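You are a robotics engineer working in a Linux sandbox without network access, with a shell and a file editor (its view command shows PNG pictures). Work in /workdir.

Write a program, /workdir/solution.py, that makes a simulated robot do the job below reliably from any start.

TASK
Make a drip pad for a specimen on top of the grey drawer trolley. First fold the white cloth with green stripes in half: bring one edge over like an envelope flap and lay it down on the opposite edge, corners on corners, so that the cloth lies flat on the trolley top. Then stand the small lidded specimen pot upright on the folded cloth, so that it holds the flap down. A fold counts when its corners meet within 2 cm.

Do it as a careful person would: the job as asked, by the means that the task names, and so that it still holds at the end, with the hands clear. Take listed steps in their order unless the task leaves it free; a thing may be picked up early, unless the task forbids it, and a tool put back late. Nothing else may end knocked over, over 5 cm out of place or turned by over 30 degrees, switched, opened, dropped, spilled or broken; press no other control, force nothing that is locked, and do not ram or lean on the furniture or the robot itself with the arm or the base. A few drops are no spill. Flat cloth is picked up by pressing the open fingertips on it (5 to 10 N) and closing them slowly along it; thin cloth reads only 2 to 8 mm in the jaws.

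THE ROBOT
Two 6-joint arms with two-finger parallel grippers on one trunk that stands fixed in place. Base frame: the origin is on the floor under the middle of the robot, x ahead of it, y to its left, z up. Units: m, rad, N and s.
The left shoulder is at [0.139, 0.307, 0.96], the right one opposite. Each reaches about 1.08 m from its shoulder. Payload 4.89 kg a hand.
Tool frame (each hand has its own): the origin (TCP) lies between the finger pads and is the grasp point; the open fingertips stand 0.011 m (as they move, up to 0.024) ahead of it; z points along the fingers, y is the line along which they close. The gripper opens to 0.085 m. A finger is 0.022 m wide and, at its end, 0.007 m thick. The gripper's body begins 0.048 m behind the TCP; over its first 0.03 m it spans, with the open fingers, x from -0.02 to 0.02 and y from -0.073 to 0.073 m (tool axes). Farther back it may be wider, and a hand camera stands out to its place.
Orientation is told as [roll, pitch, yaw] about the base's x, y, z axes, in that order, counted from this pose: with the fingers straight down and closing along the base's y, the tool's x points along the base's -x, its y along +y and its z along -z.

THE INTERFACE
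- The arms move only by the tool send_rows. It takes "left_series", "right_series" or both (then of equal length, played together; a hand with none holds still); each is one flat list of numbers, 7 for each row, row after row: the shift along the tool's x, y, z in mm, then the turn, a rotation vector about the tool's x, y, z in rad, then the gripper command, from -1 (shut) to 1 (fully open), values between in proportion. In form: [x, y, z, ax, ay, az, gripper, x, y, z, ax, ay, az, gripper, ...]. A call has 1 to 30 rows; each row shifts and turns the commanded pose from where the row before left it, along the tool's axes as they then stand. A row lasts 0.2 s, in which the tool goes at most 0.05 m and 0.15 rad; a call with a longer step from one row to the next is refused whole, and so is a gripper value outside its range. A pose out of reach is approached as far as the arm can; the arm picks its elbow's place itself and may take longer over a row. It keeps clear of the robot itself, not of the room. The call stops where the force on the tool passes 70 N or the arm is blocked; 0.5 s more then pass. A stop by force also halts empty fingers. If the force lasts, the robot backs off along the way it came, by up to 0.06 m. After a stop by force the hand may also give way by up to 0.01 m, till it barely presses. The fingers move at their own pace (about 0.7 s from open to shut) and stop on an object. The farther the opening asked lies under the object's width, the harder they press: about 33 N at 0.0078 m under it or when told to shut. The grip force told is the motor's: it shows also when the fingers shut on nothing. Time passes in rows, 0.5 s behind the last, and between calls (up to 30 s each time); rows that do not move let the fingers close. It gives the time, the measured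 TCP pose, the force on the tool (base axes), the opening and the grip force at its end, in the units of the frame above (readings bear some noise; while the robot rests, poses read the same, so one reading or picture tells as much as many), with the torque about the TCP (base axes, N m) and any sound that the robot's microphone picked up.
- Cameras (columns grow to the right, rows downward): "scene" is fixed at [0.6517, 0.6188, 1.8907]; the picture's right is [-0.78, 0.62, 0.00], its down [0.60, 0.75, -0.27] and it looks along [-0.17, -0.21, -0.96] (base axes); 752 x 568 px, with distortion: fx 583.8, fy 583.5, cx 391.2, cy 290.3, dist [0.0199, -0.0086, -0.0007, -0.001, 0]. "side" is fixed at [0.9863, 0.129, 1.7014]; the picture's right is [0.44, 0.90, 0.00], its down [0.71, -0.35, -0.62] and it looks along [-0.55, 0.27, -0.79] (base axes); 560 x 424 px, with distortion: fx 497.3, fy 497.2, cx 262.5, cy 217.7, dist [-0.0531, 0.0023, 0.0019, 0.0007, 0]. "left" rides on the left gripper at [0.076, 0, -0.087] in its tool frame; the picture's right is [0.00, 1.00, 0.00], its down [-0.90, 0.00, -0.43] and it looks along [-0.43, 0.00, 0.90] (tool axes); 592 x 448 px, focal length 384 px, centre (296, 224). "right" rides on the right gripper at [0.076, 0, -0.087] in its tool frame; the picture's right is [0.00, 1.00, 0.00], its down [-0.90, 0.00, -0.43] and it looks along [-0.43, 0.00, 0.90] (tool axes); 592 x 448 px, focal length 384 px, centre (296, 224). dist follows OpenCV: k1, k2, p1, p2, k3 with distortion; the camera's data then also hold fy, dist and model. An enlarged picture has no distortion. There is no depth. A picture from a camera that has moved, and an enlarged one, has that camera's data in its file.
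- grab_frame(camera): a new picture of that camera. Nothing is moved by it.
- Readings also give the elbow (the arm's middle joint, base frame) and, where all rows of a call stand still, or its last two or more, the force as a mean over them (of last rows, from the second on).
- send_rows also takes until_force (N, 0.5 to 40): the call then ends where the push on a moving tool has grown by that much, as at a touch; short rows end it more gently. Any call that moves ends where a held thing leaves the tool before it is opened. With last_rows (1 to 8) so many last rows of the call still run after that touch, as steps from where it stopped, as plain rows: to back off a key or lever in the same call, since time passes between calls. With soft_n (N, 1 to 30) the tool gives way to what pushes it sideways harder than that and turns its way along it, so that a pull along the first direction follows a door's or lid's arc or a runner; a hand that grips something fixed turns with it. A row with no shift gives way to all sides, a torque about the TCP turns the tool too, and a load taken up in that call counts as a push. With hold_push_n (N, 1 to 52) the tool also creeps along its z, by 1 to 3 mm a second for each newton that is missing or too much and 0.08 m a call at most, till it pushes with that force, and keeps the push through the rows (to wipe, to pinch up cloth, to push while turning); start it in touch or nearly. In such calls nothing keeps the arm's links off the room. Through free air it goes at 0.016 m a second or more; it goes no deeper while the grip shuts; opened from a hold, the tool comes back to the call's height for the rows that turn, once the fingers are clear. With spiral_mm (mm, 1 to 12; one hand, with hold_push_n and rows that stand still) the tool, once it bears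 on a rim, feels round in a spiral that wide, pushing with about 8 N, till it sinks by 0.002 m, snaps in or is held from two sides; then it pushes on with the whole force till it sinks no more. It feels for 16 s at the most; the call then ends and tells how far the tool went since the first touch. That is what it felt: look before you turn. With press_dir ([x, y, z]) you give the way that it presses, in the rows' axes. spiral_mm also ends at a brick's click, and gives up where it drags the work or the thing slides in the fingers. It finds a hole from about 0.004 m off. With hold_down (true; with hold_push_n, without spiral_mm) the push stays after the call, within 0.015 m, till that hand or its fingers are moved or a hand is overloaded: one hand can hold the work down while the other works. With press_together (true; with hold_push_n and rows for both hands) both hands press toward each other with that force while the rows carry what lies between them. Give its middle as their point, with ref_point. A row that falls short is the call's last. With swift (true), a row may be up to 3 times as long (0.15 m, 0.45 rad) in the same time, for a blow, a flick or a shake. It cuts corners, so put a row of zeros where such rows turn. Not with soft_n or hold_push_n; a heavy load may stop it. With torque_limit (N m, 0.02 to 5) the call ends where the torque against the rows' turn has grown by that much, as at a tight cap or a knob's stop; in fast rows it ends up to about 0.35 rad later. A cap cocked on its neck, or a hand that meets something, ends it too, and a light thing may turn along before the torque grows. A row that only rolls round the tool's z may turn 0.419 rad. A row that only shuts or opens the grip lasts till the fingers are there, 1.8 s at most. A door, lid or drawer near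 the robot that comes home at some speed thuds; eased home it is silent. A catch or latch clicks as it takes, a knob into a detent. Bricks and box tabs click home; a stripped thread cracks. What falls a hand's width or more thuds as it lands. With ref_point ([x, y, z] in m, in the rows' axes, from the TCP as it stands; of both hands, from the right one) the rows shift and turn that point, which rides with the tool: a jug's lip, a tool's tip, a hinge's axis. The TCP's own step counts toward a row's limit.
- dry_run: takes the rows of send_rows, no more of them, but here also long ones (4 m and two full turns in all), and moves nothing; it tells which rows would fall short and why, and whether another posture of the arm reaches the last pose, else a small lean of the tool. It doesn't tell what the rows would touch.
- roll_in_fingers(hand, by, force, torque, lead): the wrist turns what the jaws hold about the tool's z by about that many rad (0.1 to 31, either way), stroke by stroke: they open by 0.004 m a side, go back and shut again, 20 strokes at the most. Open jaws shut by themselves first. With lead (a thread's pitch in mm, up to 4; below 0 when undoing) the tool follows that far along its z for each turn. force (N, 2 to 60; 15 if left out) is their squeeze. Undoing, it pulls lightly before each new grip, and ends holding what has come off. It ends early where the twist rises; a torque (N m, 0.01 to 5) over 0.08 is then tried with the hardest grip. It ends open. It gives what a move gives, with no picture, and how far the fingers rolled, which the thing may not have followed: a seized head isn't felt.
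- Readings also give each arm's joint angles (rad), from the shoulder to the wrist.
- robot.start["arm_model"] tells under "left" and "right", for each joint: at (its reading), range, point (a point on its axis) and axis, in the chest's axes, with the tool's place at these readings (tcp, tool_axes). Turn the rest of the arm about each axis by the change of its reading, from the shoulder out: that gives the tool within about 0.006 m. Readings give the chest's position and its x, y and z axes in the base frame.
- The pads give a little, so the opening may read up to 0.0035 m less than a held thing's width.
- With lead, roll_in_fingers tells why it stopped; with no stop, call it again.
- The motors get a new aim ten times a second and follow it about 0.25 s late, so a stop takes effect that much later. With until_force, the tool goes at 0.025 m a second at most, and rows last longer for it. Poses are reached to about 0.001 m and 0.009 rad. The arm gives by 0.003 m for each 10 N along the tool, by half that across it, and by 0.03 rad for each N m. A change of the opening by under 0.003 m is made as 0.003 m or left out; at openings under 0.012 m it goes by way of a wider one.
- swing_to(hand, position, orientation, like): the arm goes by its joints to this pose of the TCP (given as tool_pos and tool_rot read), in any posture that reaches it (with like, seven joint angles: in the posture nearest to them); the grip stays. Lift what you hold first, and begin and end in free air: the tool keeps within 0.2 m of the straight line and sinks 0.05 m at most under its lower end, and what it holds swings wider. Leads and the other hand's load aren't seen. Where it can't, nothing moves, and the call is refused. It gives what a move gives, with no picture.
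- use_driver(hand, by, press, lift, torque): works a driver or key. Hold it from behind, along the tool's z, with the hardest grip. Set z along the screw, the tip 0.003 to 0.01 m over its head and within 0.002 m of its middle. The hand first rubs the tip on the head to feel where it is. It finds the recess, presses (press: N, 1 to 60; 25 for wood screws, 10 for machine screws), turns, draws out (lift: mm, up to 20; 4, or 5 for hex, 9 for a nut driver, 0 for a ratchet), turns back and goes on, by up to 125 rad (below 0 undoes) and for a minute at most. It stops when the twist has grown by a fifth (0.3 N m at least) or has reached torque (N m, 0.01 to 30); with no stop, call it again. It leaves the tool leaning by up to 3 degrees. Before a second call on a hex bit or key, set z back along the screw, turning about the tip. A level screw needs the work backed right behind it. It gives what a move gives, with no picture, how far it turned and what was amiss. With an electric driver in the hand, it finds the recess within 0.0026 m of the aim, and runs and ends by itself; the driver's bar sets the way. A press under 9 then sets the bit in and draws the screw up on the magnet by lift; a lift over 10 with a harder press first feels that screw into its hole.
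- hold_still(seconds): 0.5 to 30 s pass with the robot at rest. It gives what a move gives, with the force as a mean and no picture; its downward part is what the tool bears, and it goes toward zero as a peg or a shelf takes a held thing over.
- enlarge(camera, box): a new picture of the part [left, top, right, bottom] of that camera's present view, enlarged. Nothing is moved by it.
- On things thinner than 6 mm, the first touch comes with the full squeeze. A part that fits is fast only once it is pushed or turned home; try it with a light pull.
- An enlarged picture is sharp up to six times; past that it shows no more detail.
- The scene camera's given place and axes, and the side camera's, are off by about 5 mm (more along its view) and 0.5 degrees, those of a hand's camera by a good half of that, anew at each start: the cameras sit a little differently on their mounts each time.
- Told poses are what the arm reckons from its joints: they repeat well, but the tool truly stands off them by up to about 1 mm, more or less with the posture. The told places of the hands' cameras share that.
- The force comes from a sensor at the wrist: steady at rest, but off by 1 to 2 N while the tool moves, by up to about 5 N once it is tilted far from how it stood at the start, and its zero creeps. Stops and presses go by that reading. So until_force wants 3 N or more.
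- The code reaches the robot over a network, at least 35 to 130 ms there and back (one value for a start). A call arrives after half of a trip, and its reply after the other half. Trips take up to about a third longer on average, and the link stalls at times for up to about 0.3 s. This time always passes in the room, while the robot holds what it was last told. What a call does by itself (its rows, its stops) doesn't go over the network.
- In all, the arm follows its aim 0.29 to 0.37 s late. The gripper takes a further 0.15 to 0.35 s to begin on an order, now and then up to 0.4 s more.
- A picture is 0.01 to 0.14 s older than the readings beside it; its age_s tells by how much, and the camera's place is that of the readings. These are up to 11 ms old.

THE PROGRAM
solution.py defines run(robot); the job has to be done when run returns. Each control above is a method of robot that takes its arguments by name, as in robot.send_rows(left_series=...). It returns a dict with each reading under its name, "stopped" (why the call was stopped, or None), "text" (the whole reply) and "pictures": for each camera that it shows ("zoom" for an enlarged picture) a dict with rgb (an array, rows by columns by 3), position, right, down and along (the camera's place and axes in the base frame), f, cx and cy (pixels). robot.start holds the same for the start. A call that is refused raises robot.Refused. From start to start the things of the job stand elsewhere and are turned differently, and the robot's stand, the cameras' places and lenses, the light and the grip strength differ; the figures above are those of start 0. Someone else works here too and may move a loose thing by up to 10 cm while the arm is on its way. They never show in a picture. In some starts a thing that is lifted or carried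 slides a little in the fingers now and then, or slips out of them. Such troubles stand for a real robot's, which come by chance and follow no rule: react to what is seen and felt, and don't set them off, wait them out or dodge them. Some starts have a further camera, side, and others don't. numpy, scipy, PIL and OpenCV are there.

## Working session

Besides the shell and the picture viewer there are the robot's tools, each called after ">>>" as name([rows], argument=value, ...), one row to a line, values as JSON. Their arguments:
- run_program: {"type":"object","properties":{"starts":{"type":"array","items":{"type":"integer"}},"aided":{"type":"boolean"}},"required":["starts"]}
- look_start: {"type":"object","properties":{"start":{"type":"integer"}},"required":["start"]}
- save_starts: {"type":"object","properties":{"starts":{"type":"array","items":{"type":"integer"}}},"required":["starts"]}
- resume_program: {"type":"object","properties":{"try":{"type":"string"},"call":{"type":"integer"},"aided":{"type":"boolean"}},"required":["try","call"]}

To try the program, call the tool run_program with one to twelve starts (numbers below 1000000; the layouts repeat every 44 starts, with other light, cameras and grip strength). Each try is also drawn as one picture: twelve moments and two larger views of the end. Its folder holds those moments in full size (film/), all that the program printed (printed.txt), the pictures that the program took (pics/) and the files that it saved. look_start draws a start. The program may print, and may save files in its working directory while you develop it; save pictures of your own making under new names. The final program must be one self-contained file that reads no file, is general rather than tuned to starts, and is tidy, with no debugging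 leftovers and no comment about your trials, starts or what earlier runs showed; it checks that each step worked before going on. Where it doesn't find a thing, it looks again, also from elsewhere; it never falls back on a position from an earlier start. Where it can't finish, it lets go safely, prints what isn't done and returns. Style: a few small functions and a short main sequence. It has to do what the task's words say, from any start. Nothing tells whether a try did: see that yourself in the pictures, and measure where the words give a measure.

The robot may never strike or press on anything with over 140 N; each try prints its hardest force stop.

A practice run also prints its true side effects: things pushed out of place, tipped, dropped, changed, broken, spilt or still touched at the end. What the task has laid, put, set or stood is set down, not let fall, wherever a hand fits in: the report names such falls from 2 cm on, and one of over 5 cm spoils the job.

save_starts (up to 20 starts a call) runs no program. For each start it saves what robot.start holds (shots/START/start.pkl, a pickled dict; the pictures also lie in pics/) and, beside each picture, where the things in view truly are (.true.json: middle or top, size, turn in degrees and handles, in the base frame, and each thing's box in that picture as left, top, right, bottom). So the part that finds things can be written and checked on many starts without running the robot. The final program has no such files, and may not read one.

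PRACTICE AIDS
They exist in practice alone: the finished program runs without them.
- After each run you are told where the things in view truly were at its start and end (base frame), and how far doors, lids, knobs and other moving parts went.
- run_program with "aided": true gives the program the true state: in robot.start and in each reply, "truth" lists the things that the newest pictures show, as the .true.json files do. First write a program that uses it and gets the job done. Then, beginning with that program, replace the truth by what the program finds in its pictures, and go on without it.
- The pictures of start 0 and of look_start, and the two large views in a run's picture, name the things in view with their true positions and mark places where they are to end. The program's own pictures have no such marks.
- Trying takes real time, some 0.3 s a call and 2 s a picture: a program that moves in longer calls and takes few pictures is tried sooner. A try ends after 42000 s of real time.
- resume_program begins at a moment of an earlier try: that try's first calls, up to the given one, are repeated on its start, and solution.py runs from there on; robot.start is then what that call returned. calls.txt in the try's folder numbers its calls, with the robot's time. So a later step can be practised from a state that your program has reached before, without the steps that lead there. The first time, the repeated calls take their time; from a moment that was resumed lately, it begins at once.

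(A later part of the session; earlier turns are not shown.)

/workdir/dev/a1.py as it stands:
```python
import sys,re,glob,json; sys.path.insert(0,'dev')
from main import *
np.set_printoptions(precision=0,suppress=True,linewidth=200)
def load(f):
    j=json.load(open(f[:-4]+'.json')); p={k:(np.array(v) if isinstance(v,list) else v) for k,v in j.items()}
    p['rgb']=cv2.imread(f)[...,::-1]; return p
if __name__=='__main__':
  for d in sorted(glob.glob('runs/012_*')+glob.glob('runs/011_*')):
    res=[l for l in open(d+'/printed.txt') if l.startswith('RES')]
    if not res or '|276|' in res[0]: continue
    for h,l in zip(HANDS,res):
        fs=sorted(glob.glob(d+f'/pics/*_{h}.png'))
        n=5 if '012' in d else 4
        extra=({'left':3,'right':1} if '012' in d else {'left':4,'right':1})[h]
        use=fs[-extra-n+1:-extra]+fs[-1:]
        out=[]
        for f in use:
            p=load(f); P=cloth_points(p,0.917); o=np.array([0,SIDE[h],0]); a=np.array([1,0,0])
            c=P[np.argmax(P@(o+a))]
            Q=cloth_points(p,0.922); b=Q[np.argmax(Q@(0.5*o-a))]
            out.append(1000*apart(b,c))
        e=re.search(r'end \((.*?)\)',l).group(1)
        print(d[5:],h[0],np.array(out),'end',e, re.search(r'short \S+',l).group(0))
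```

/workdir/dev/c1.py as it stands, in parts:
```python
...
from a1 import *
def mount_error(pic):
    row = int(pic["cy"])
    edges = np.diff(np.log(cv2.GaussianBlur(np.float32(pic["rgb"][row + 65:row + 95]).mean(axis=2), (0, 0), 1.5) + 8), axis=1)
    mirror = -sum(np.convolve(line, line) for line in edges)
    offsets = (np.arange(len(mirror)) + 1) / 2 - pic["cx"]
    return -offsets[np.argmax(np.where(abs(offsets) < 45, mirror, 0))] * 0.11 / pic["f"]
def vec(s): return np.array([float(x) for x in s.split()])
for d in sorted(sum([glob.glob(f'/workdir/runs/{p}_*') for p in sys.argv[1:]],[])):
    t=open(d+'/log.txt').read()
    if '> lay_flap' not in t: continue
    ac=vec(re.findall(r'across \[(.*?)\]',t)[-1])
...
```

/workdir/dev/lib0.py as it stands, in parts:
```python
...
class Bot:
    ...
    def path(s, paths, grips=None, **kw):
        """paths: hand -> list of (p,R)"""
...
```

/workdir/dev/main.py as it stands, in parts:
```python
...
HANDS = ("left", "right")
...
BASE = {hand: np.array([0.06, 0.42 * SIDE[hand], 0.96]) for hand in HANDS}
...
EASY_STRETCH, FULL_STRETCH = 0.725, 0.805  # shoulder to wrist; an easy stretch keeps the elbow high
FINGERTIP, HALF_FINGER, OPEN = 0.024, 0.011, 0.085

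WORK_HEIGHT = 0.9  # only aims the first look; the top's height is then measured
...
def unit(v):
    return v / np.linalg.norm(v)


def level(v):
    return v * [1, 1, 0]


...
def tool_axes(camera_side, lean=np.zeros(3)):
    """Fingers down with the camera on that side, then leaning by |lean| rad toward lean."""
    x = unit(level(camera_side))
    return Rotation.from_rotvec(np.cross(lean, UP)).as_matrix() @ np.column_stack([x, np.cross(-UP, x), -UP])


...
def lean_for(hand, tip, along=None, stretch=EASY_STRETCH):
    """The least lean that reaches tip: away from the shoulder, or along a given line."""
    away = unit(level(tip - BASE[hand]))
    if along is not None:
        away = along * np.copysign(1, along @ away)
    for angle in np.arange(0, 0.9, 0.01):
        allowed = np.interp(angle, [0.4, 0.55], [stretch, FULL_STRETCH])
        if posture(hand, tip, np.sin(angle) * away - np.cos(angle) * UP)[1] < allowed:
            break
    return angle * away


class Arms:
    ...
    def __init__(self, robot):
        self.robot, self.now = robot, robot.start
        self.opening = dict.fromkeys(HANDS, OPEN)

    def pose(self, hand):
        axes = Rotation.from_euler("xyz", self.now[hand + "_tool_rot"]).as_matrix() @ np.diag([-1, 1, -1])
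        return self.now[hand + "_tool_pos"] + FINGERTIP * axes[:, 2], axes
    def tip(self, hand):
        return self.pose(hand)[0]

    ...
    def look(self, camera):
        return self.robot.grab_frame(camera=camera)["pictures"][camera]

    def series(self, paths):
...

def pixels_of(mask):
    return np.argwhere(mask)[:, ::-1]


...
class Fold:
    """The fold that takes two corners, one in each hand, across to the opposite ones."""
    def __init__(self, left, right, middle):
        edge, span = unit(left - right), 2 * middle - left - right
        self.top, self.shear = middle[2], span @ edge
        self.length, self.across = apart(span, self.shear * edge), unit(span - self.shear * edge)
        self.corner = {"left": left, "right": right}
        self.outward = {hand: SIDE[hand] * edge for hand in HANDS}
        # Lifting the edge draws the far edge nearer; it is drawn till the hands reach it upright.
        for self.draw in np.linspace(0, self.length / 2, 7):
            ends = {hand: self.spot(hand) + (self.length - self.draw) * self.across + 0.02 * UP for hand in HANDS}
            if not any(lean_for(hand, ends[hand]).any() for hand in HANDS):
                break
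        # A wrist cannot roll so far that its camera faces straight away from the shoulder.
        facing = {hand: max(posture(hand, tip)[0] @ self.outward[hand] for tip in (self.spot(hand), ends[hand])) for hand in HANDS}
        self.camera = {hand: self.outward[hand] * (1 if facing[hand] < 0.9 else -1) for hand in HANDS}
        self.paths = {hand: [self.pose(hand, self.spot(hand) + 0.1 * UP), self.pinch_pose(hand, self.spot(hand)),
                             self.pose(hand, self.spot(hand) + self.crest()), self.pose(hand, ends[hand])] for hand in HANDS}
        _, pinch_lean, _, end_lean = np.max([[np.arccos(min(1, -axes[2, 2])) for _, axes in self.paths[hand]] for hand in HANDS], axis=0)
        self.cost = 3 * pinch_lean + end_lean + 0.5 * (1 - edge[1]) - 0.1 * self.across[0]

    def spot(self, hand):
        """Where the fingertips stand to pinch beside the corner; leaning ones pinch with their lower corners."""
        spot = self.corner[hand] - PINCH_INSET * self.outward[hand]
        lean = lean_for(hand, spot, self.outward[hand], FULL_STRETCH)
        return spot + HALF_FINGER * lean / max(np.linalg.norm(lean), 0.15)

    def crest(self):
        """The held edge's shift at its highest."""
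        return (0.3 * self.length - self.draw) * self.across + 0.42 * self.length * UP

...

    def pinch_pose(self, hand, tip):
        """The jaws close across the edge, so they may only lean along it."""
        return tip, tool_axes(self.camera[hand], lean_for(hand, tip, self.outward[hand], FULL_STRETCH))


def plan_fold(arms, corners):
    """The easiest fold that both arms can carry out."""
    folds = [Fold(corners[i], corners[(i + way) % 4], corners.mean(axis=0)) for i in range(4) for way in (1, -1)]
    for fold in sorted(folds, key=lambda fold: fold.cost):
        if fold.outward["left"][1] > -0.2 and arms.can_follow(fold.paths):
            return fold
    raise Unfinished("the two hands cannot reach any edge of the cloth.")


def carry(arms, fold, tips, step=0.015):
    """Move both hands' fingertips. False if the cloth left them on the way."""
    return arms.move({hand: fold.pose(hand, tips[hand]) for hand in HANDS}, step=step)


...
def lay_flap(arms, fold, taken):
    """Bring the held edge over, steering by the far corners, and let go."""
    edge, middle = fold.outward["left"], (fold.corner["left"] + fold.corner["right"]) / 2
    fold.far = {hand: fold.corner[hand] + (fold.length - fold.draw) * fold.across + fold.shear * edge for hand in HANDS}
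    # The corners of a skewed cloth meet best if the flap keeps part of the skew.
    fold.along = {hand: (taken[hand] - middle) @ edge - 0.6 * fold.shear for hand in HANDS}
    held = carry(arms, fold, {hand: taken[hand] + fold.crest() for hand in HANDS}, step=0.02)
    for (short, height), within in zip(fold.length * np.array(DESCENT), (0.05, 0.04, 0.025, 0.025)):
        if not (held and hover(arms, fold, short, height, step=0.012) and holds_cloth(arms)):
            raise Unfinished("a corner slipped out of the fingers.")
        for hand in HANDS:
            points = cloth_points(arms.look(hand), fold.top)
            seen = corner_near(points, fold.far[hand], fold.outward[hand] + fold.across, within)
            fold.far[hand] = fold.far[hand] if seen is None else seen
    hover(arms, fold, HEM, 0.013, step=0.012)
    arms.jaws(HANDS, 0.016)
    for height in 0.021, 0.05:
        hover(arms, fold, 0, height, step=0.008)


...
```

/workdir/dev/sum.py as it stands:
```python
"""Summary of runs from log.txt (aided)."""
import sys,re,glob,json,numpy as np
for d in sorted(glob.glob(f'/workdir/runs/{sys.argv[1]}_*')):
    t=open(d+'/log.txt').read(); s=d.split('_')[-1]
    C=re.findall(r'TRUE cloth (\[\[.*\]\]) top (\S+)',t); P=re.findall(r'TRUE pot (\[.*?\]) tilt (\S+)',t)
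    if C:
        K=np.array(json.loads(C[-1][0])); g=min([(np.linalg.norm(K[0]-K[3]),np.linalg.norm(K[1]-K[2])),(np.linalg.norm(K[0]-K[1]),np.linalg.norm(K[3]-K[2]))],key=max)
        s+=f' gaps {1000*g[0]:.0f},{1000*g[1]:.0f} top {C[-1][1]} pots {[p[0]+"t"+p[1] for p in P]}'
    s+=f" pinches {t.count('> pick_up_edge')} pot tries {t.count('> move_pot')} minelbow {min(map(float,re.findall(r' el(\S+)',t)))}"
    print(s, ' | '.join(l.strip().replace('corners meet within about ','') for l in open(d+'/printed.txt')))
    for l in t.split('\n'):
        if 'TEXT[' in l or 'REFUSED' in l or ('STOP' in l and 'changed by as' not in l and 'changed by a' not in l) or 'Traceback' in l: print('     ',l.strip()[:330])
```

```bash
cd /workdir && python3 - <<'E'
s=open('dev/main.py').read()
def rep(a,b):
    global s
    assert s.count(a)==1,(s.count(a),a); s=s.replace(a,b)
def block(start,end,new):
    global s
    i=s.index(start); j=s.index(end,i); s=s[:i]+new+s[j:]
rep('''    away = unit(level(tip - BASE[hand]))
    if along is not None:
        away = along * np.copysign(1, along @ away)
''','''    away = level(tip - BASE[hand])
    away[0] = min(away[0], 2.5 * (tip[0] - 0.36))  # a wrist that reaches across must stay clear of the other shoulder
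    away = unit(away) if along is None else along * np.copysign(1, along @ away)
''')
rep('''        self.opening = dict.fromkeys(HANDS, OPEN)

''','''        self.opening = dict.fromkeys(HANDS, OPEN)
        self.mount = {hand: [mount_error(robot.start["pictures"][hand])] for hand in HANDS}

''')
rep('''        return self.robot.grab_frame(camera=camera)["pictures"][camera]
''','''        pic = self.robot.grab_frame(camera=camera)["pictures"][camera]
        if camera in HANDS:
            self.mount[camera].append(mount_error(pic))
            pic["position"] = pic["position"] + np.median(self.mount[camera]) * np.array(pic["right"])
        return pic
''')
rep('''def pixels_of(mask):''','''def mount_error(pic):
    """How far a hand's camera sits to the right of its told place, from the line that mirrors the two fingers."""
    band = np.float32(pic["rgb"][int(pic["cy"]) + 65:int(pic["cy"]) + 95]).mean(axis=2)
    edges = np.diff(np.log(cv2.GaussianBlur(band, (0, 0), 1.5) + 8), axis=1)
    mirrored = -sum(np.convolve(line, line) for line in edges)
    errors = (pic["cx"] - (np.arange(len(mirrored)) + 1) / 2) * CAMERA_TO_FINGERS / pic["f"]
    return errors[np.argmax(np.where(abs(errors) < 0.012, mirrored, 0))]


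def pixels_of(mask):''')
rep("FINGERTIP, HALF_FINGER, OPEN = 0.024, 0.011, 0.085\n","FINGERTIP, HALF_FINGER, OPEN, CAMERA_TO_FINGERS = 0.024, 0.011, 0.085, 0.11\n")
block("        _, pinch_lean, _, end_lean","        self.cost",'''        # The pinch needs reach to spare, as the corners are only roughly known yet.
        spare = {hand: self.spot(hand) + 0.02 * unit(level(self.spot(hand) - BASE[hand])) for hand in HANDS}
        pinch_lean = max(np.linalg.norm(self.pinch_lean(hand, spare[hand])) for hand in HANDS)
        end_lean = max(np.linalg.norm(lean_for(hand, ends[hand])) for hand in HANDS)
''')
rep("        lean = lean_for(hand, spot, self.outward[hand], FULL_STRETCH)\n","        lean = self.pinch_lean(hand, spot)\n")
block("    def pinch_pose(self","def plan_fold",'''    def pinch_lean(self, hand, tip):
        """The jaws close across the edge, so they may only lean along it."""
        return lean_for(hand, tip, self.outward[hand], FULL_STRETCH)

    def pinch_pose(self, hand, tip):
        return tip, tool_axes(self.camera[hand], self.pinch_lean(hand, tip))


''')
rep('''    held = carry(arms, fold, {hand: taken[hand] + fold.crest() for hand in HANDS}, step=0.02)
''','''    held = carry(arms, fold, {hand: taken[hand] + fold.crest() for hand in HANDS}, step=0.02)
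    sightings = {hand: [] for hand in HANDS}
''')
rep('''            fold.far[hand] = fold.far[hand] if seen is None else seen
''','''            if seen is not None:
                sightings[hand].append(seen)
                fold.far[hand] = np.median(sightings[hand][-3:], axis=0)
''')
open('dev/main.py','w').write(s)
E
cat > dev/t7.py <<'E'
import sys; sys.path.insert(0,'dev')
from a1 import *
np.set_printoptions(precision=2,suppress=True)
rng=np.random.default_rng(0)
for s in range(44):
    K=np.array([t for t in json.load(open(f'shots/{s}/pics/000_scene.true.json'))['things'] if 'cloth' in t['name']][0]['own_corners']); K[:,2]=0.917
    res=set()
    for n in range(4):
        C=K+(n>0)*(rng.normal(0,0.004,(4,3))*[1,1,0]+rng.normal(0,0.008,3))
        F=sorted([Fold(C[i],C[(i+w)%4],C.mean(0)) for i in range(4) for w in (1,-1)],key=lambda f:f.cost); F=[f for f in F if f.outward['left'][1]>-0.2]
        f=F[0]
        if n==0: first=f"across {f.across[:2]} draw {f.draw:.2f} cost {f.cost:.2f} next {F[1].cost:.2f} leans "+str([[round(np.degrees(np.arccos(min(1,-a[2,2])))) for _,a in f.paths[h]] for h in HANDS])+str([h for h in HANDS if f.camera[h]@f.outward[h]<0])
        res.add(tuple(np.round(f.across[:2]*2).tolist()))
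    print(s,K.mean(0)[:2],first,len(res))
E
python3 dev/t7.py
```

```text
0 [0.59 0.48] across [-0.71  0.7 ] draw 0.15 cost 0.84 next 1.81 leans [[0, 0, 7, 0], [23, 0, 23, 23]]['left'] 1
1 [ 0.76 -0.09] across [1.   0.03] draw 0.15 cost -0.10 next 0.95 leans [[0, 0, 0, 0], [0, 0, 0, 0]][] 1
2 [ 0.94 -0.02] across [1.   0.03] draw 0.15 cost 0.33 next 3.21 leans [[6, 0, 0, 25], [4, 0, 0, 25]][] 1
3 [ 0.76 -0.02] across [1.   0.03] draw 0.13 cost -0.10 next 1.08 leans [[0, 0, 0, 0], [0, 0, 0, 0]][] 1
4 [0.94 0.03] across [1.   0.03] draw 0.15 cost 0.35 next 3.22 leans [[2, 0, 0, 23], [7, 0, 0, 26]][] 1
5 [0.87 0.03] across [1.   0.03] draw 0.15 cost 0.18 next 2.59 leans [[0, 0, 0, 10], [0, 0, 0, 16]][] 1
6 [0.92 0.03] across [1.   0.03] draw 0.15 cost 0.31 next 2.77 leans [[0, 0, 0, 19], [2, 0, 0, 23]][] 1
7 [0.76 0.1 ] across [1.   0.03] draw 0.15 cost -0.07 next 0.97 leans [[0, 0, 0, 0], [0, 0, 0, 2]][] 1
8 [ 0.78 -0.02] across [1.   0.03] draw 0.15 cost -0.10 next 1.41 leans [[0, 0, 0, 0], [0, 0, 0, 0]][] 1
9 [0.75 0.03] across [1.   0.03] draw 0.13 cost -0.10 next 0.92 leans [[0, 0, 0, 0], [0, 0, 0, 0]][] 1
10 [0.95 0.08] across [1.   0.03] draw 0.15 cost 0.37 next 3.24 leans [[0, 0, 0, 22], [11, 0, 3, 27]][] 1
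11 [ 0.84 -0.02] across [1.   0.03] draw 0.15 cost 0.03 next 2.21 leans [[0, 0, 0, 7], [0, 0, 0, 7]][] 1
12 [0.81 0.08] across [1.   0.03] draw 0.15 cost 0.04 next 1.47 leans [[0, 0, 0, 0], [0, 0, 0, 8]][] 1
13 [0.73 0.03] across [1.   0.03] draw 0.10 cost -0.10 next 0.55 leans [[0, 0, 0, 0], [0, 0, 0, 0]][] 1
14 [0.88 0.03] across [1.   0.03] draw 0.15 cost 0.19 next 2.63 leans [[0, 0, 0, 11], [0, 0, 0, 17]][] 1
15 [0.93 0.08] across [1.   0.03] draw 0.15 cost 0.35 next 3.22 leans [[0, 0, 0, 18], [8, 0, 1, 26]][] 1
16 [ 0.76 -0.12] across [1.   0.03] draw 0.15 cost -0.09 next 1.27 leans [[0, 0, 0, 1], [0, 0, 0, 0]][] 1
17 [0.9  0.03] across [1.   0.03] draw 0.15 cost 0.28 next 2.77 leans [[0, 0, 0, 16], [0, 0, 0, 22]][] 1
18 [ 0.48 -0.67] across [-0.7  -0.71] draw 0.15 cost 2.33 next 3.45 leans [[30, 22, 30, 38], [0, 0, 0, 0]]['right'] 1
19 [0.87 0.08] across [1.   0.03] draw 0.15 cost 0.24 next 2.30 leans [[0, 0, 0, 7], [0, 0, 0, 19]][] 1
20 [0.89 0.08] across [1.   0.03] draw 0.15 cost 0.30 next 2.60 leans [[0, 0, 0, 11], [2, 0, 0, 23]][] 1
21 [0.88 0.08] across [1.   0.03] draw 0.15 cost 0.27 next 2.44 leans [[0, 0, 0, 9], [1, 0, 0, 21]][] 1
22 [ 0.7  -0.02] across [1.   0.03] draw 0.05 cost -0.10 next 0.10 leans [[0, 0, 0, 0], [0, 0, 0, 0]][] 1
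23 [ 0.94 -0.13] across [1.   0.03] draw 0.15 cost 0.38 next 3.26 leans [[13, 0, 6, 28], [0, 0, 0, 21]][] 1
24 [0.71 0.11] across [ 0.71 -0.7 ] draw 0.15 cost 0.07 next 0.35 leans [[0, 0, 0, 0], [0, 0, 0, 0]][] 1
25 [0.81 0.06] across [ 0.71 -0.7 ] draw 0.15 cost 0.38 next 0.53 leans [[0, 0, 0, 18], [0, 0, 0, 0]][] 1
26 [0.76 0.16] across [1.   0.03] draw 0.15 cost 0.03 next 1.82 leans [[0, 0, 0, 0], [0, 0, 0, 7]][] 1
27 [0.61 0.03] across [1.   0.03] draw 0.00 cost -0.10 next 0.10 leans [[0, 0, 0, 0], [0, 0, 0, 0]][] 1
28 [0.83 0.08] across [1.   0.03] draw 0.15 cost 0.11 next 1.81 leans [[0, 0, 0, 0], [0, 0, 0, 12]][] 1
29 [ 0.64 -0.08] across [1.   0.03] draw 0.03 cost -0.10 next 0.10 leans [[0, 0, 0, 0], [0, 0, 0, 0]][] 1
30 [0.57 0.03] across [1.   0.03] draw 0.00 cost -0.10 next 0.10 leans [[0, 0, 0, 0], [0, 0, 0, 0]][] 1
31 [ 0.76 -0.04] across [1.   0.03] draw 0.13 cost -0.10 next 1.04 leans [[0, 0, 0, 0], [0, 0, 0, 0]][] 1
32 [0.64 0.08] across [1.   0.03] draw 0.05 cost -0.10 next 0.10 leans [[0, 0, 0, 0], [0, 0, 0, 0]][] 1
33 [0.71 0.07] across [1.   0.03] draw 0.10 cost -0.10 next 0.46 leans [[0, 0, 0, 0], [0, 0, 0, 0]][] 1
34 [0.77 0.08] across [1.   0.03] draw 0.15 cost -0.08 next 0.94 leans [[0, 0, 0, 0], [0, 0, 0, 1]][] 1
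35 [ 0.76 -0.  ] across [1.   0.03] draw 0.13 cost -0.10 next 1.09 leans [[0, 0, 0, 0], [0, 0, 0, 0]][] 1
36 [ 0.58 -0.02] across [1.   0.03] draw 0.00 cost -0.10 next 0.10 leans [[0, 0, 0, 0], [0, 0, 0, 0]][] 1
37 [0.63 0.  ] across [ 0.71 -0.7 ] draw 0.10 cost 0.07 next 0.09 leans [[0, 0, 0, 0], [0, 0, 0, 0]][] 1
38 [0.62 0.03] across [1.   0.03] draw 0.00 cost -0.10 next 0.10 leans [[0, 0, 0, 0], [0, 0, 0, 0]][] 1
39 [ 0.81 -0.01] across [1.   0.03] draw 0.15 cost -0.08 next 1.85 leans [[0, 0, 0, 1], [0, 0, 0, 1]][] 1
40 [0.67 0.03] across [1.   0.03] draw 0.05 cost -0.10 next 0.10 leans [[0, 0, 0, 0], [0, 0, 0, 0]][] 1
41 [0.86 0.08] across [1.   0.03] draw 0.15 cost 0.21 next 2.20 leans [[0, 0, 0, 6], [0, 0, 0, 18]][] 1
42 [0.87 0.06] across [ 0.71 -0.7 ] draw 0.15 cost 0.52 next 0.60 leans [[11, 0, 4, 26], [3, 0, 5, 2]][] 1
43 [0.87 0.06] across [ 0.71 -0.7 ] draw 0.15 cost 0.52 next 0.60 leans [[11, 0, 4, 26], [3, 0, 5, 2]][] 1
```

```bash
cd /workdir && cat dev/main.py dev/dbg.py > solution.py
```

```text
(no output)
```

>>> run_program(starts=[18,62,44,106,88,10,21,26,86,68], aided=true)

```text
start 18: the program ran to its end; ended at 96 s after 57 calls; force stops 0; side effects: none; picture: runs/022_start18/film.png
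truly, at the start (base frame, m): cleaning cloth middle [0.477, -0.672, 0.916], its own corners [[0.472, -0.45, 0.917], [0.264, -0.67, 0.918], [0.48, -0.883, 0.917], [0.688, -0.663, 0.917]], 100% lying open; sample trolley top top [0.478, -0.671, 0.915], turned -135.0 degrees; urine pot middle [0.317, -0.829, 0.949], turned -45.0 degrees; top sample trolley drawer middle [0.402, -0.596, 0.783], slid to 0.0 (shut 0.0, open 0.355)
truly, at the end (base frame, m): cleaning cloth middle [0.515, -0.648, 0.918], its own corners [[0.351, -0.602, 0.923], [0.354, -0.592, 0.918], [0.572, -0.803, 0.917], [0.579, -0.797, 0.928]], 52% lying open; sample trolley top top [0.478, -0.671, 0.915], turned -135.0 degrees; urine pot middle [0.518, -0.652, 0.951], turned -45.0 degrees
truly, parts that move: top sample trolley drawer slides from 0 (shut) to 355 (open) mm: 0 at the start, 0 to 0 on the way, 0 at the end
The left corners meet within about 37 mm.
The right corners meet within about 20 mm.
The pot stands on the folded cloth.

start 62: the program ran to its end; ended at 90 s after 58 calls; force stops 0; side effects: none; picture: runs/022_start62/film.png
truly, at the start (base frame, m): cleaning cloth middle [0.477, -0.672, 0.916], its own corners [[0.472, -0.45, 0.917], [0.264, -0.67, 0.918], [0.48, -0.883, 0.917], [0.688, -0.663, 0.917]], 100% lying open; sample trolley top top [0.478, -0.671, 0.915], turned -135.0 degrees; urine pot middle [0.317, -0.829, 0.949], turned -45.0 degrees; top sample trolley drawer middle [0.402, -0.596, 0.783], slid to 0.0 (shut 0.0, open 0.355)
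truly, at the end (base frame, m): cleaning cloth middle [0.523, -0.632, 0.918], its own corners [[0.355, -0.6, 0.92], [0.358, -0.592, 0.918], [0.596, -0.781, 0.916], [0.595, -0.775, 0.927]], 51% lying open; sample trolley top top [0.478, -0.671, 0.915], turned -135.0 degrees; urine pot middle [0.525, -0.635, 0.951], turned -46.0 degrees
truly, parts that move: top sample trolley drawer slides from 0 (shut) to 355 (open) mm: 0 at the start, 0 to 0 on the way, 0 at the end
The left corners meet within about 31 mm.
The right corners meet within about 9 mm.
The pot stands on the folded cloth.

start 44: the program ran to its end; ended at 88 s after 62 calls; force stops 0; side effects: none; picture: runs/022_start44/film.png
truly, at the start (base frame, m): cleaning cloth middle [0.597, 0.482, 0.916], its own corners [[0.375, 0.476, 0.917], [0.594, 0.269, 0.918], [0.808, 0.485, 0.917], [0.588, 0.693, 0.917]], 100% lying open; sample trolley top top [0.595, 0.482, 0.915], turned -45.0 degrees; urine pot middle [0.753, 0.322, 0.949], turned 45.0 degrees; top sample trolley drawer middle [0.52, 0.407, 0.783], slid to 0.0 (shut 0.0, open 0.355)
truly, at the end (base frame, m): cleaning cloth middle [0.632, 0.43, 0.918], its own corners [[0.473, 0.362, 0.917], [0.48, 0.365, 0.929], [0.669, 0.589, 0.919], [0.679, 0.585, 0.917]], 52% lying open; sample trolley top top [0.595, 0.482, 0.915], turned -45.0 degrees; urine pot middle [0.63, 0.432, 0.951], turned 40.0 degrees
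truly, parts that move: top sample trolley drawer slides from 0 (shut) to 355 (open) mm: 0 at the start, 0 to 0 on the way, 0 at the end
The left corners meet within about 15 mm.
The right corners meet within about 19 mm.
The pot stands on the folded cloth.

start 106: the program ran to its end; ended at 95 s after 60 calls; force stops 0; side effects: none; picture: runs/022_start106/film.png
truly, at the start (base frame, m): cleaning cloth middle [0.477, -0.672, 0.916], its own corners [[0.472, -0.45, 0.917], [0.264, -0.67, 0.918], [0.48, -0.883, 0.917], [0.688, -0.663, 0.917]], 100% lying open; sample trolley top top [0.478, -0.671, 0.915], turned -135.0 degrees; urine pot middle [0.317, -0.829, 0.949], turned -45.0 degrees; top sample trolley drawer middle [0.402, -0.596, 0.783], slid to 0.0 (shut 0.0, open 0.355)
truly, at the end (base frame, m): cleaning cloth middle [0.531, -0.629, 0.918], its own corners [[0.366, -0.575, 0.921], [0.372, -0.566, 0.918], [0.583, -0.785, 0.917], [0.587, -0.78, 0.927]], 52% lying open; sample trolley top top [0.478, -0.671, 0.915], turned -135.0 degrees; urine pot middle [0.534, -0.632, 0.951], turned -45.0 degrees
truly, parts that move: top sample trolley drawer slides from 0 (shut) to 355 (open) mm: 0 at the start, 0 to 0 on the way, 0 at the end; second sample trolley drawer slides from 0 (shut) to 355 (open) mm: 0 at the start, 0 to 0 on the way, 0 at the end
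The left corners meet within about 17 mm.
The right corners meet within about 15 mm.
The pot stands on the folded cloth.

start 88: the program ran to its end; ended at 82 s after 57 calls; force stops 0; side effects: none; picture: runs/022_start88/film.png
truly, at the start (base frame, m): cleaning cloth middle [0.597, 0.482, 0.916], its own corners [[0.375, 0.476, 0.917], [0.594, 0.269, 0.918], [0.808, 0.485, 0.917], [0.588, 0.693, 0.917]], 100% lying open; sample trolley top top [0.595, 0.482, 0.915], turned -45.0 degrees; urine pot middle [0.753, 0.322, 0.949], turned 45.0 degrees; top sample trolley drawer middle [0.52, 0.407, 0.783], slid to 0.0 (shut 0.0, open 0.355)
truly, at the end (base frame, m): cleaning cloth middle [0.645, 0.423, 0.918], its own corners [[0.486, 0.363, 0.917], [0.487, 0.362, 0.925], [0.686, 0.582, 0.924], [0.704, 0.574, 0.916]], 53% lying open; sample trolley top top [0.595, 0.482, 0.915], turned -45.0 degrees; urine pot middle [0.641, 0.427, 0.951], turned 45.0 degrees
truly, parts that move: top sample trolley drawer slides from 0 (shut) to 355 (open) mm: 0 at the start, 0 to 0 on the way, 0 at the end; second sample trolley drawer slides from 0 (shut) to 355 (open) mm: 0 at the start, 0 to 0 on the way, 0 at the end
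The left corners meet within about 24 mm.
The right corners meet within about 10 mm.
The pot stands on the folded cloth.

start 10: the program ran to its end; ended at 81 s after 55 calls; force stops 0; side effects: none; picture: runs/022_start10/film.png
truly, at the start (base frame, m): cleaning cloth middle [0.951, 0.074, 0.916], its own corners [[0.79, 0.227, 0.917], [0.799, -0.075, 0.918], [1.102, -0.073, 0.917], [1.094, 0.229, 0.917]], 100% lying open; sample trolley top top [0.95, 0.075, 0.915], turned -90.0 degrees; urine pot middle [0.948, -0.15, 0.949], turned 0.0 degrees
truly, at the end (base frame, m): cleaning cloth middle [0.885, 0.069, 0.917], its own corners [[0.946, 0.229, 0.926], [0.973, -0.066, 0.92], [0.967, -0.074, 0.916], [0.94, 0.228, 0.916]], 52% lying open; sample trolley top top [0.95, 0.075, 0.915], turned -90.0 degrees; urine pot middle [0.887, 0.074, 0.951], turned 1.0 degrees
truly, parts that move: top sample trolley drawer slides from 0 (shut) to 355 (open) mm: 0 at the start, 0 to 0 on the way, 0 at the end; second sample trolley drawer slides from 0 (shut) to 355 (open) mm: 0 at the start, 0 to 0 on the way, 0 at the end
The left corners meet within about 7 mm.
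The right corners meet within about 20 mm.
The pot stands on the folded cloth.

start 21: the program ran to its end; ended at 74 s after 52 calls; force stops 0; side effects: none; picture: runs/022_start21/film.png
truly, at the start (base frame, m): cleaning cloth middle [0.885, 0.074, 0.916], its own corners [[0.724, 0.227, 0.917], [0.733, -0.075, 0.918], [1.036, -0.073, 0.917], [1.028, 0.229, 0.917]], 100% lying open; sample trolley top top [0.884, 0.075, 0.915], turned -90.0 degrees; urine pot middle [0.882, -0.15, 0.949], turned 0.0 degrees; top sample trolley drawer middle [0.778, 0.075, 0.783], slid to 0.0 (shut 0.0, open 0.355)
truly, at the end (base frame, m): cleaning cloth middle [0.885, 0.074, 0.916], its own corners [[0.724, 0.227, 0.917], [0.733, -0.075, 0.918], [1.036, -0.073, 0.917], [1.028, 0.229, 0.917]], 100% lying open; sample trolley top top [0.884, 0.075, 0.915], turned -90.0 degrees; urine pot middle [0.882, -0.15, 0.949], turned 0.0 degrees
truly, parts that move: top sample trolley drawer slides from 0 (shut) to 355 (open) mm: 0 at the start, 0 to 0 on the way, 0 at the end; second sample trolley drawer slides from 0 (shut) to 355 (open) mm: 0 at the start, 0 to 0 on the way, 0 at the end
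Not done: the cloth's corners could not be picked up.

start 26: the program ran to its end; ended at 83 s after 57 calls; force stops 0; side effects: none; picture: runs/022_start26/film.png
truly, at the start (base frame, m): cleaning cloth middle [0.763, 0.159, 0.916], its own corners [[0.602, 0.312, 0.917], [0.611, 0.01, 0.918], [0.914, 0.012, 0.917], [0.906, 0.314, 0.917]], 100% lying open; sample trolley top top [0.762, 0.16, 0.915], turned -90.0 degrees; urine pot middle [0.76, -0.065, 0.949], turned 0.0 degrees; top sample trolley drawer middle [0.656, 0.16, 0.783], slid to 0.0 (shut 0.0, open 0.355)
truly, at the end (base frame, m): cleaning cloth middle [0.695, 0.166, 0.917], its own corners [[0.755, 0.325, 0.926], [0.772, 0.025, 0.921], [0.781, 0.022, 0.917], [0.76, 0.324, 0.916]], 53% lying open; sample trolley top top [0.762, 0.16, 0.915], turned -90.0 degrees; urine pot middle [0.696, 0.162, 0.951], turned 0.0 degrees
truly, parts that move: top sample trolley drawer slides from 0 (shut) to 355 (open) mm: 0 at the start, 0 to 0 on the way, 0 at the end; cool box lid turns from 0 (shut) to 105 (open) degrees: -0 at the start, -0 to -0 on the way, -0 at the end; cool box handle turns from -96 (shut) to 96 (open) degrees: -96 at the start, -96 to -96 on the way, -96 at the end
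The left corners meet within about 9 mm.
The right corners meet within about 3 mm.
The pot stands on the folded cloth.

start 86: the program ran to its end; ended at 99 s after 65 calls; force stops 0; side effects: none; picture: runs/022_start86/film.png
truly, at the start (base frame, m): cleaning cloth middle [0.868, 0.057, 0.916], its own corners [[1.09, 0.062, 0.917], [0.871, 0.27, 0.918], [0.657, 0.054, 0.917], [0.877, -0.154, 0.917]], 100% lying open; sample trolley top top [0.87, 0.057, 0.915], turned 135.0 degrees; urine pot middle [0.712, 0.217, 0.949], turned -135.0 degrees
truly, at the end (base frame, m): cleaning cloth middle [0.826, 0.102, 0.918], its own corners [[0.99, 0.162, 0.917], [0.983, 0.16, 0.927], [0.77, -0.053, 0.927], [0.772, -0.05, 0.917]], 52% lying open; sample trolley top top [0.87, 0.057, 0.915], turned 135.0 degrees; urine pot middle [0.828, 0.101, 0.951], turned -135.0 degrees
The left corners meet within about 16 mm.
The right corners meet within about 9 mm.
The pot stands on the folded cloth.

start 68: the program ran to its end; ended at 84 s after 55 calls; force stops 0; side effects: none; picture: runs/022_start68/film.png
truly, at the start (base frame, m): cleaning cloth middle [0.708, 0.108, 0.916], its own corners [[0.93, 0.114, 0.917], [0.71, 0.321, 0.918], [0.497, 0.105, 0.917], [0.717, -0.102, 0.917]], 100% lying open; sample trolley top top [0.709, 0.108, 0.915], turned 135.0 degrees; urine pot middle [0.551, 0.269, 0.949], turned -135.0 degrees
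truly, at the end (base frame, m): cleaning cloth middle [0.664, 0.155, 0.918], its own corners [[0.829, 0.213, 0.917], [0.82, 0.213, 0.924], [0.607, 0.002, 0.926], [0.612, 0.001, 0.916]], 51% lying open; sample trolley top top [0.709, 0.108, 0.915], turned 135.0 degrees; urine pot middle [0.666, 0.158, 0.951], turned -136.0 degrees
The left corners meet within about 4 mm.
The right corners meet within about 11 mm.
The pot stands on the folded cloth.
```

```bash
cd /workdir && python3 dev/sum.py 022 | cut -c1-260; cut -c1-190 runs/022_start21/log.txt | head -44
```

```text
start10 gaps 12,11 top 0.931 pots ['[0.948, -0.15, 0.949]t0', '[0.887, 0.074, 0.951]t0'] pinches 1 pot tries 1 minelbow 1.17 The left 7 mm. | The right 20 mm. | The pot stands on the folded cloth.
start106 gaps 11,12 top 0.931 pots ['[0.317, -0.829, 0.949]t0', '[0.534, -0.632, 0.951]t0'] pinches 1 pot tries 1 minelbow 1.08 The left 17 mm. | The right 15 mm. | The pot stands on the folded cloth.
start18 gaps 12,14 top 0.931 pots ['[0.317, -0.829, 0.949]t0', '[0.518, -0.652, 0.951]t0'] pinches 1 pot tries 1 minelbow 1.07 The left 37 mm. | The right 20 mm. | The pot stands on the folded cloth.
start21 gaps 302,302 top 0.918 pots ['[0.882, -0.15, 0.949]t0'] pinches 5 pot tries 0 minelbow 1.29 Not done: the cloth's corners could not be picked up.
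start26 gaps 11,10 top 0.928 pots ['[0.76, -0.065, 0.949]t0', '[0.696, 0.162, 0.951]t0'] pinches 1 pot tries 1 minelbow 1.19 The left 9 mm. | The right 3 mm. | The pot stands on the folded cloth.
start44 gaps 14,11 top 0.929 pots ['[0.753, 0.322, 0.949]t0', '[0.63, 0.432, 0.951]t0'] pinches 1 pot tries 1 minelbow 1.15 The left 15 mm. | The right 19 mm. | The pot stands on the folded cloth.
start62 gaps 9,13 top 0.929 pots ['[0.317, -0.829, 0.949]t0', '[0.525, -0.635, 0.951]t0'] pinches 1 pot tries 1 minelbow 1.07 The left 31 mm. | The right 9 mm. | The pot stands on the folded cloth.
start68 gaps 11,11 top 0.929 pots ['[0.551, 0.269, 0.949]t0', '[0.666, 0.158, 0.951]t0'] pinches 1 pot tries 1 minelbow 1.26 The left 4 mm. | The right 11 mm. | The pot stands on the folded cloth.
start86 gaps 12,11 top 0.93 pots ['[0.712, 0.217, 0.949]t0', '[0.693, 0.14, 0.949]t0', '[0.828, 0.101, 0.951]t0'] pinches 1 pot tries 2 minelbow 1.19 The left 16 mm. | The right 9 mm. | The pot stands on the folded cloth.
start88 gaps 8,21 top 0.93 pots ['[0.753, 0.322, 0.949]t0', '[0.641, 0.427, 0.951]t0'] pinches 1 pot tries 1 minelbow 1.17 The left 24 mm. | The right 10 mm. | The pot stands on the folded cloth.
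      TRUE cloth [[0.724, 0.227, 0.917], [0.733, -0.075, 0.918], [1.036, -0.073, 0.917], [1.028, 0.229, 0.917]] top 0.918 open 1.0
      TRUE pot [0.882, -0.15, 0.949] tilt 0 
> fold_cloth
  > find_cloth
    #1 grab_frame {'camera': 'scene'}
    < outline () = [[ 0.728 -0.091  0.9  ] [ 1.03  -0.09   0.9  ] [ 1.022  0.214  0.9  ] [ 0.714  0.212  0.9  ]]
    #2 t=2.0  R [ 0.42 -0.33  1.2 ] ln0 F[ 1. -0. -0.] w85.1 el1.36
    #3 t=3.7  L [0.646 0.162 1.24 ] ln22 F[ 0. -0. -1.] w85.1 el1.38
    #4 grab_frame {'camera': 'left'}
    < plane_height (<pic>) = 0.8820
    < outline () = [[ 0.744  0.224  0.882] [ 0.753 -0.095  0.882] [ 1.07  -0.094  0.882] [ 1.067  0.229  0.882]]
  < find_cloth  = ([[ 0.744  0.224  0.882] [ 0.753 -0.095  0.882] [ 1.07  -0.094  0.882] [ 1.067  0.229  0.882]], 1.3144)
  > plan_fold
    #5 dry every row is in reach
  < plan_fold  = corners {l:[0.744 0.224 0.882], r:[ 0.753 -0.095  0.882]} across [ 1.    0.03 -0.  ] len 0.320 shear -0.0068 draw 0.160 cost 0.31 in []
  > pick_up_edge
    > touch_corners
      #6 t=8.4  L [0.744 0.211 0.983] ln0 F[-0. -0. -0.] w30.1 el1.32 R [ 0.753 -0.083  0.982] ln0 F[ 0. -0.  0.] w30.1 el1.29
      > pinch_spot
        #7 grab_frame {'camera': 'left'}
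        < corner_near ([0.744 0.224 0.882], [-1.029  0.97   0.   ], 0.0400) = [0.722 0.214 0.882]
      < pinch_spot  = [0.729 0.202 0.882]
      > pinch_spot
        #8 grab_frame {'camera': 'right'}
        < corner_near ([ 0.753 -0.095  0.882], [-0.97  -1.029 -0.   ], 0.0400) = None
      < pinch_spot  = None
    < touch_corners  = False
    #9 t=10.5  L [0.744 0.211 1.083] ln0 F[-0. -1. -0.] w30.1 el1.33 R [ 0.753 -0.084  1.082] ln8 F[ 0. -1. -2.] w30.1 el1.32
  < pick_up_edge  = None
  #10 t=14.0  L [0.419 0.329 1.181] ln0 F[-0.  0. -0.] w85.1 el1.36 R [ 0.419 -0.33   1.179] ln0 F[ 0. -0. -0.] w84.8 el1.36
  > find_cloth
    #11 grab_frame {'camera': 'scene'}
    < outline () = [[ 0.714  0.212  0.9  ] [ 0.728 -0.091  0.9  ] [ 1.03  -0.09   0.9  ] [ 1.023  0.216  0.9  ]]
    #12 t=15.2  R [ 0.42 -0.33  1.2 ] ln0 F[ 1. -1. -0.] w84.8 el1.36
    #13 t=17.5  L [0.645 0.162 1.242] ln22 F[ 0. -0. -0.] w85.1 el1.38
    #14 grab_frame {'camera': 'left'}
    < plane_height (<pic>) = 0.8820
    < outline () = [[ 0.744  0.225  0.882] [ 0.753 -0.094  0.882] [ 1.069 -0.092  0.882] [ 1.068  0.227  0.882]]
  < find_cloth  = ([[ 0.744  0.225  0.882] [ 0.753 -0.094  0.882] [ 1.069 -0.092  0.882] [ 1.068  0.227  0.882]], 1.3153)
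  > plan_fold
    #15 dry every row is in reach
  < plan_fold  = corners {l:[0.744 0.225 0.882], r:[ 0.753 -0.094  0.882]} across [1.    0.029 0.   ] len 0.320 shear -0.0076 draw 0.160 cost 0.31 in []
  > pick_up_edge
    > touch_corners
```

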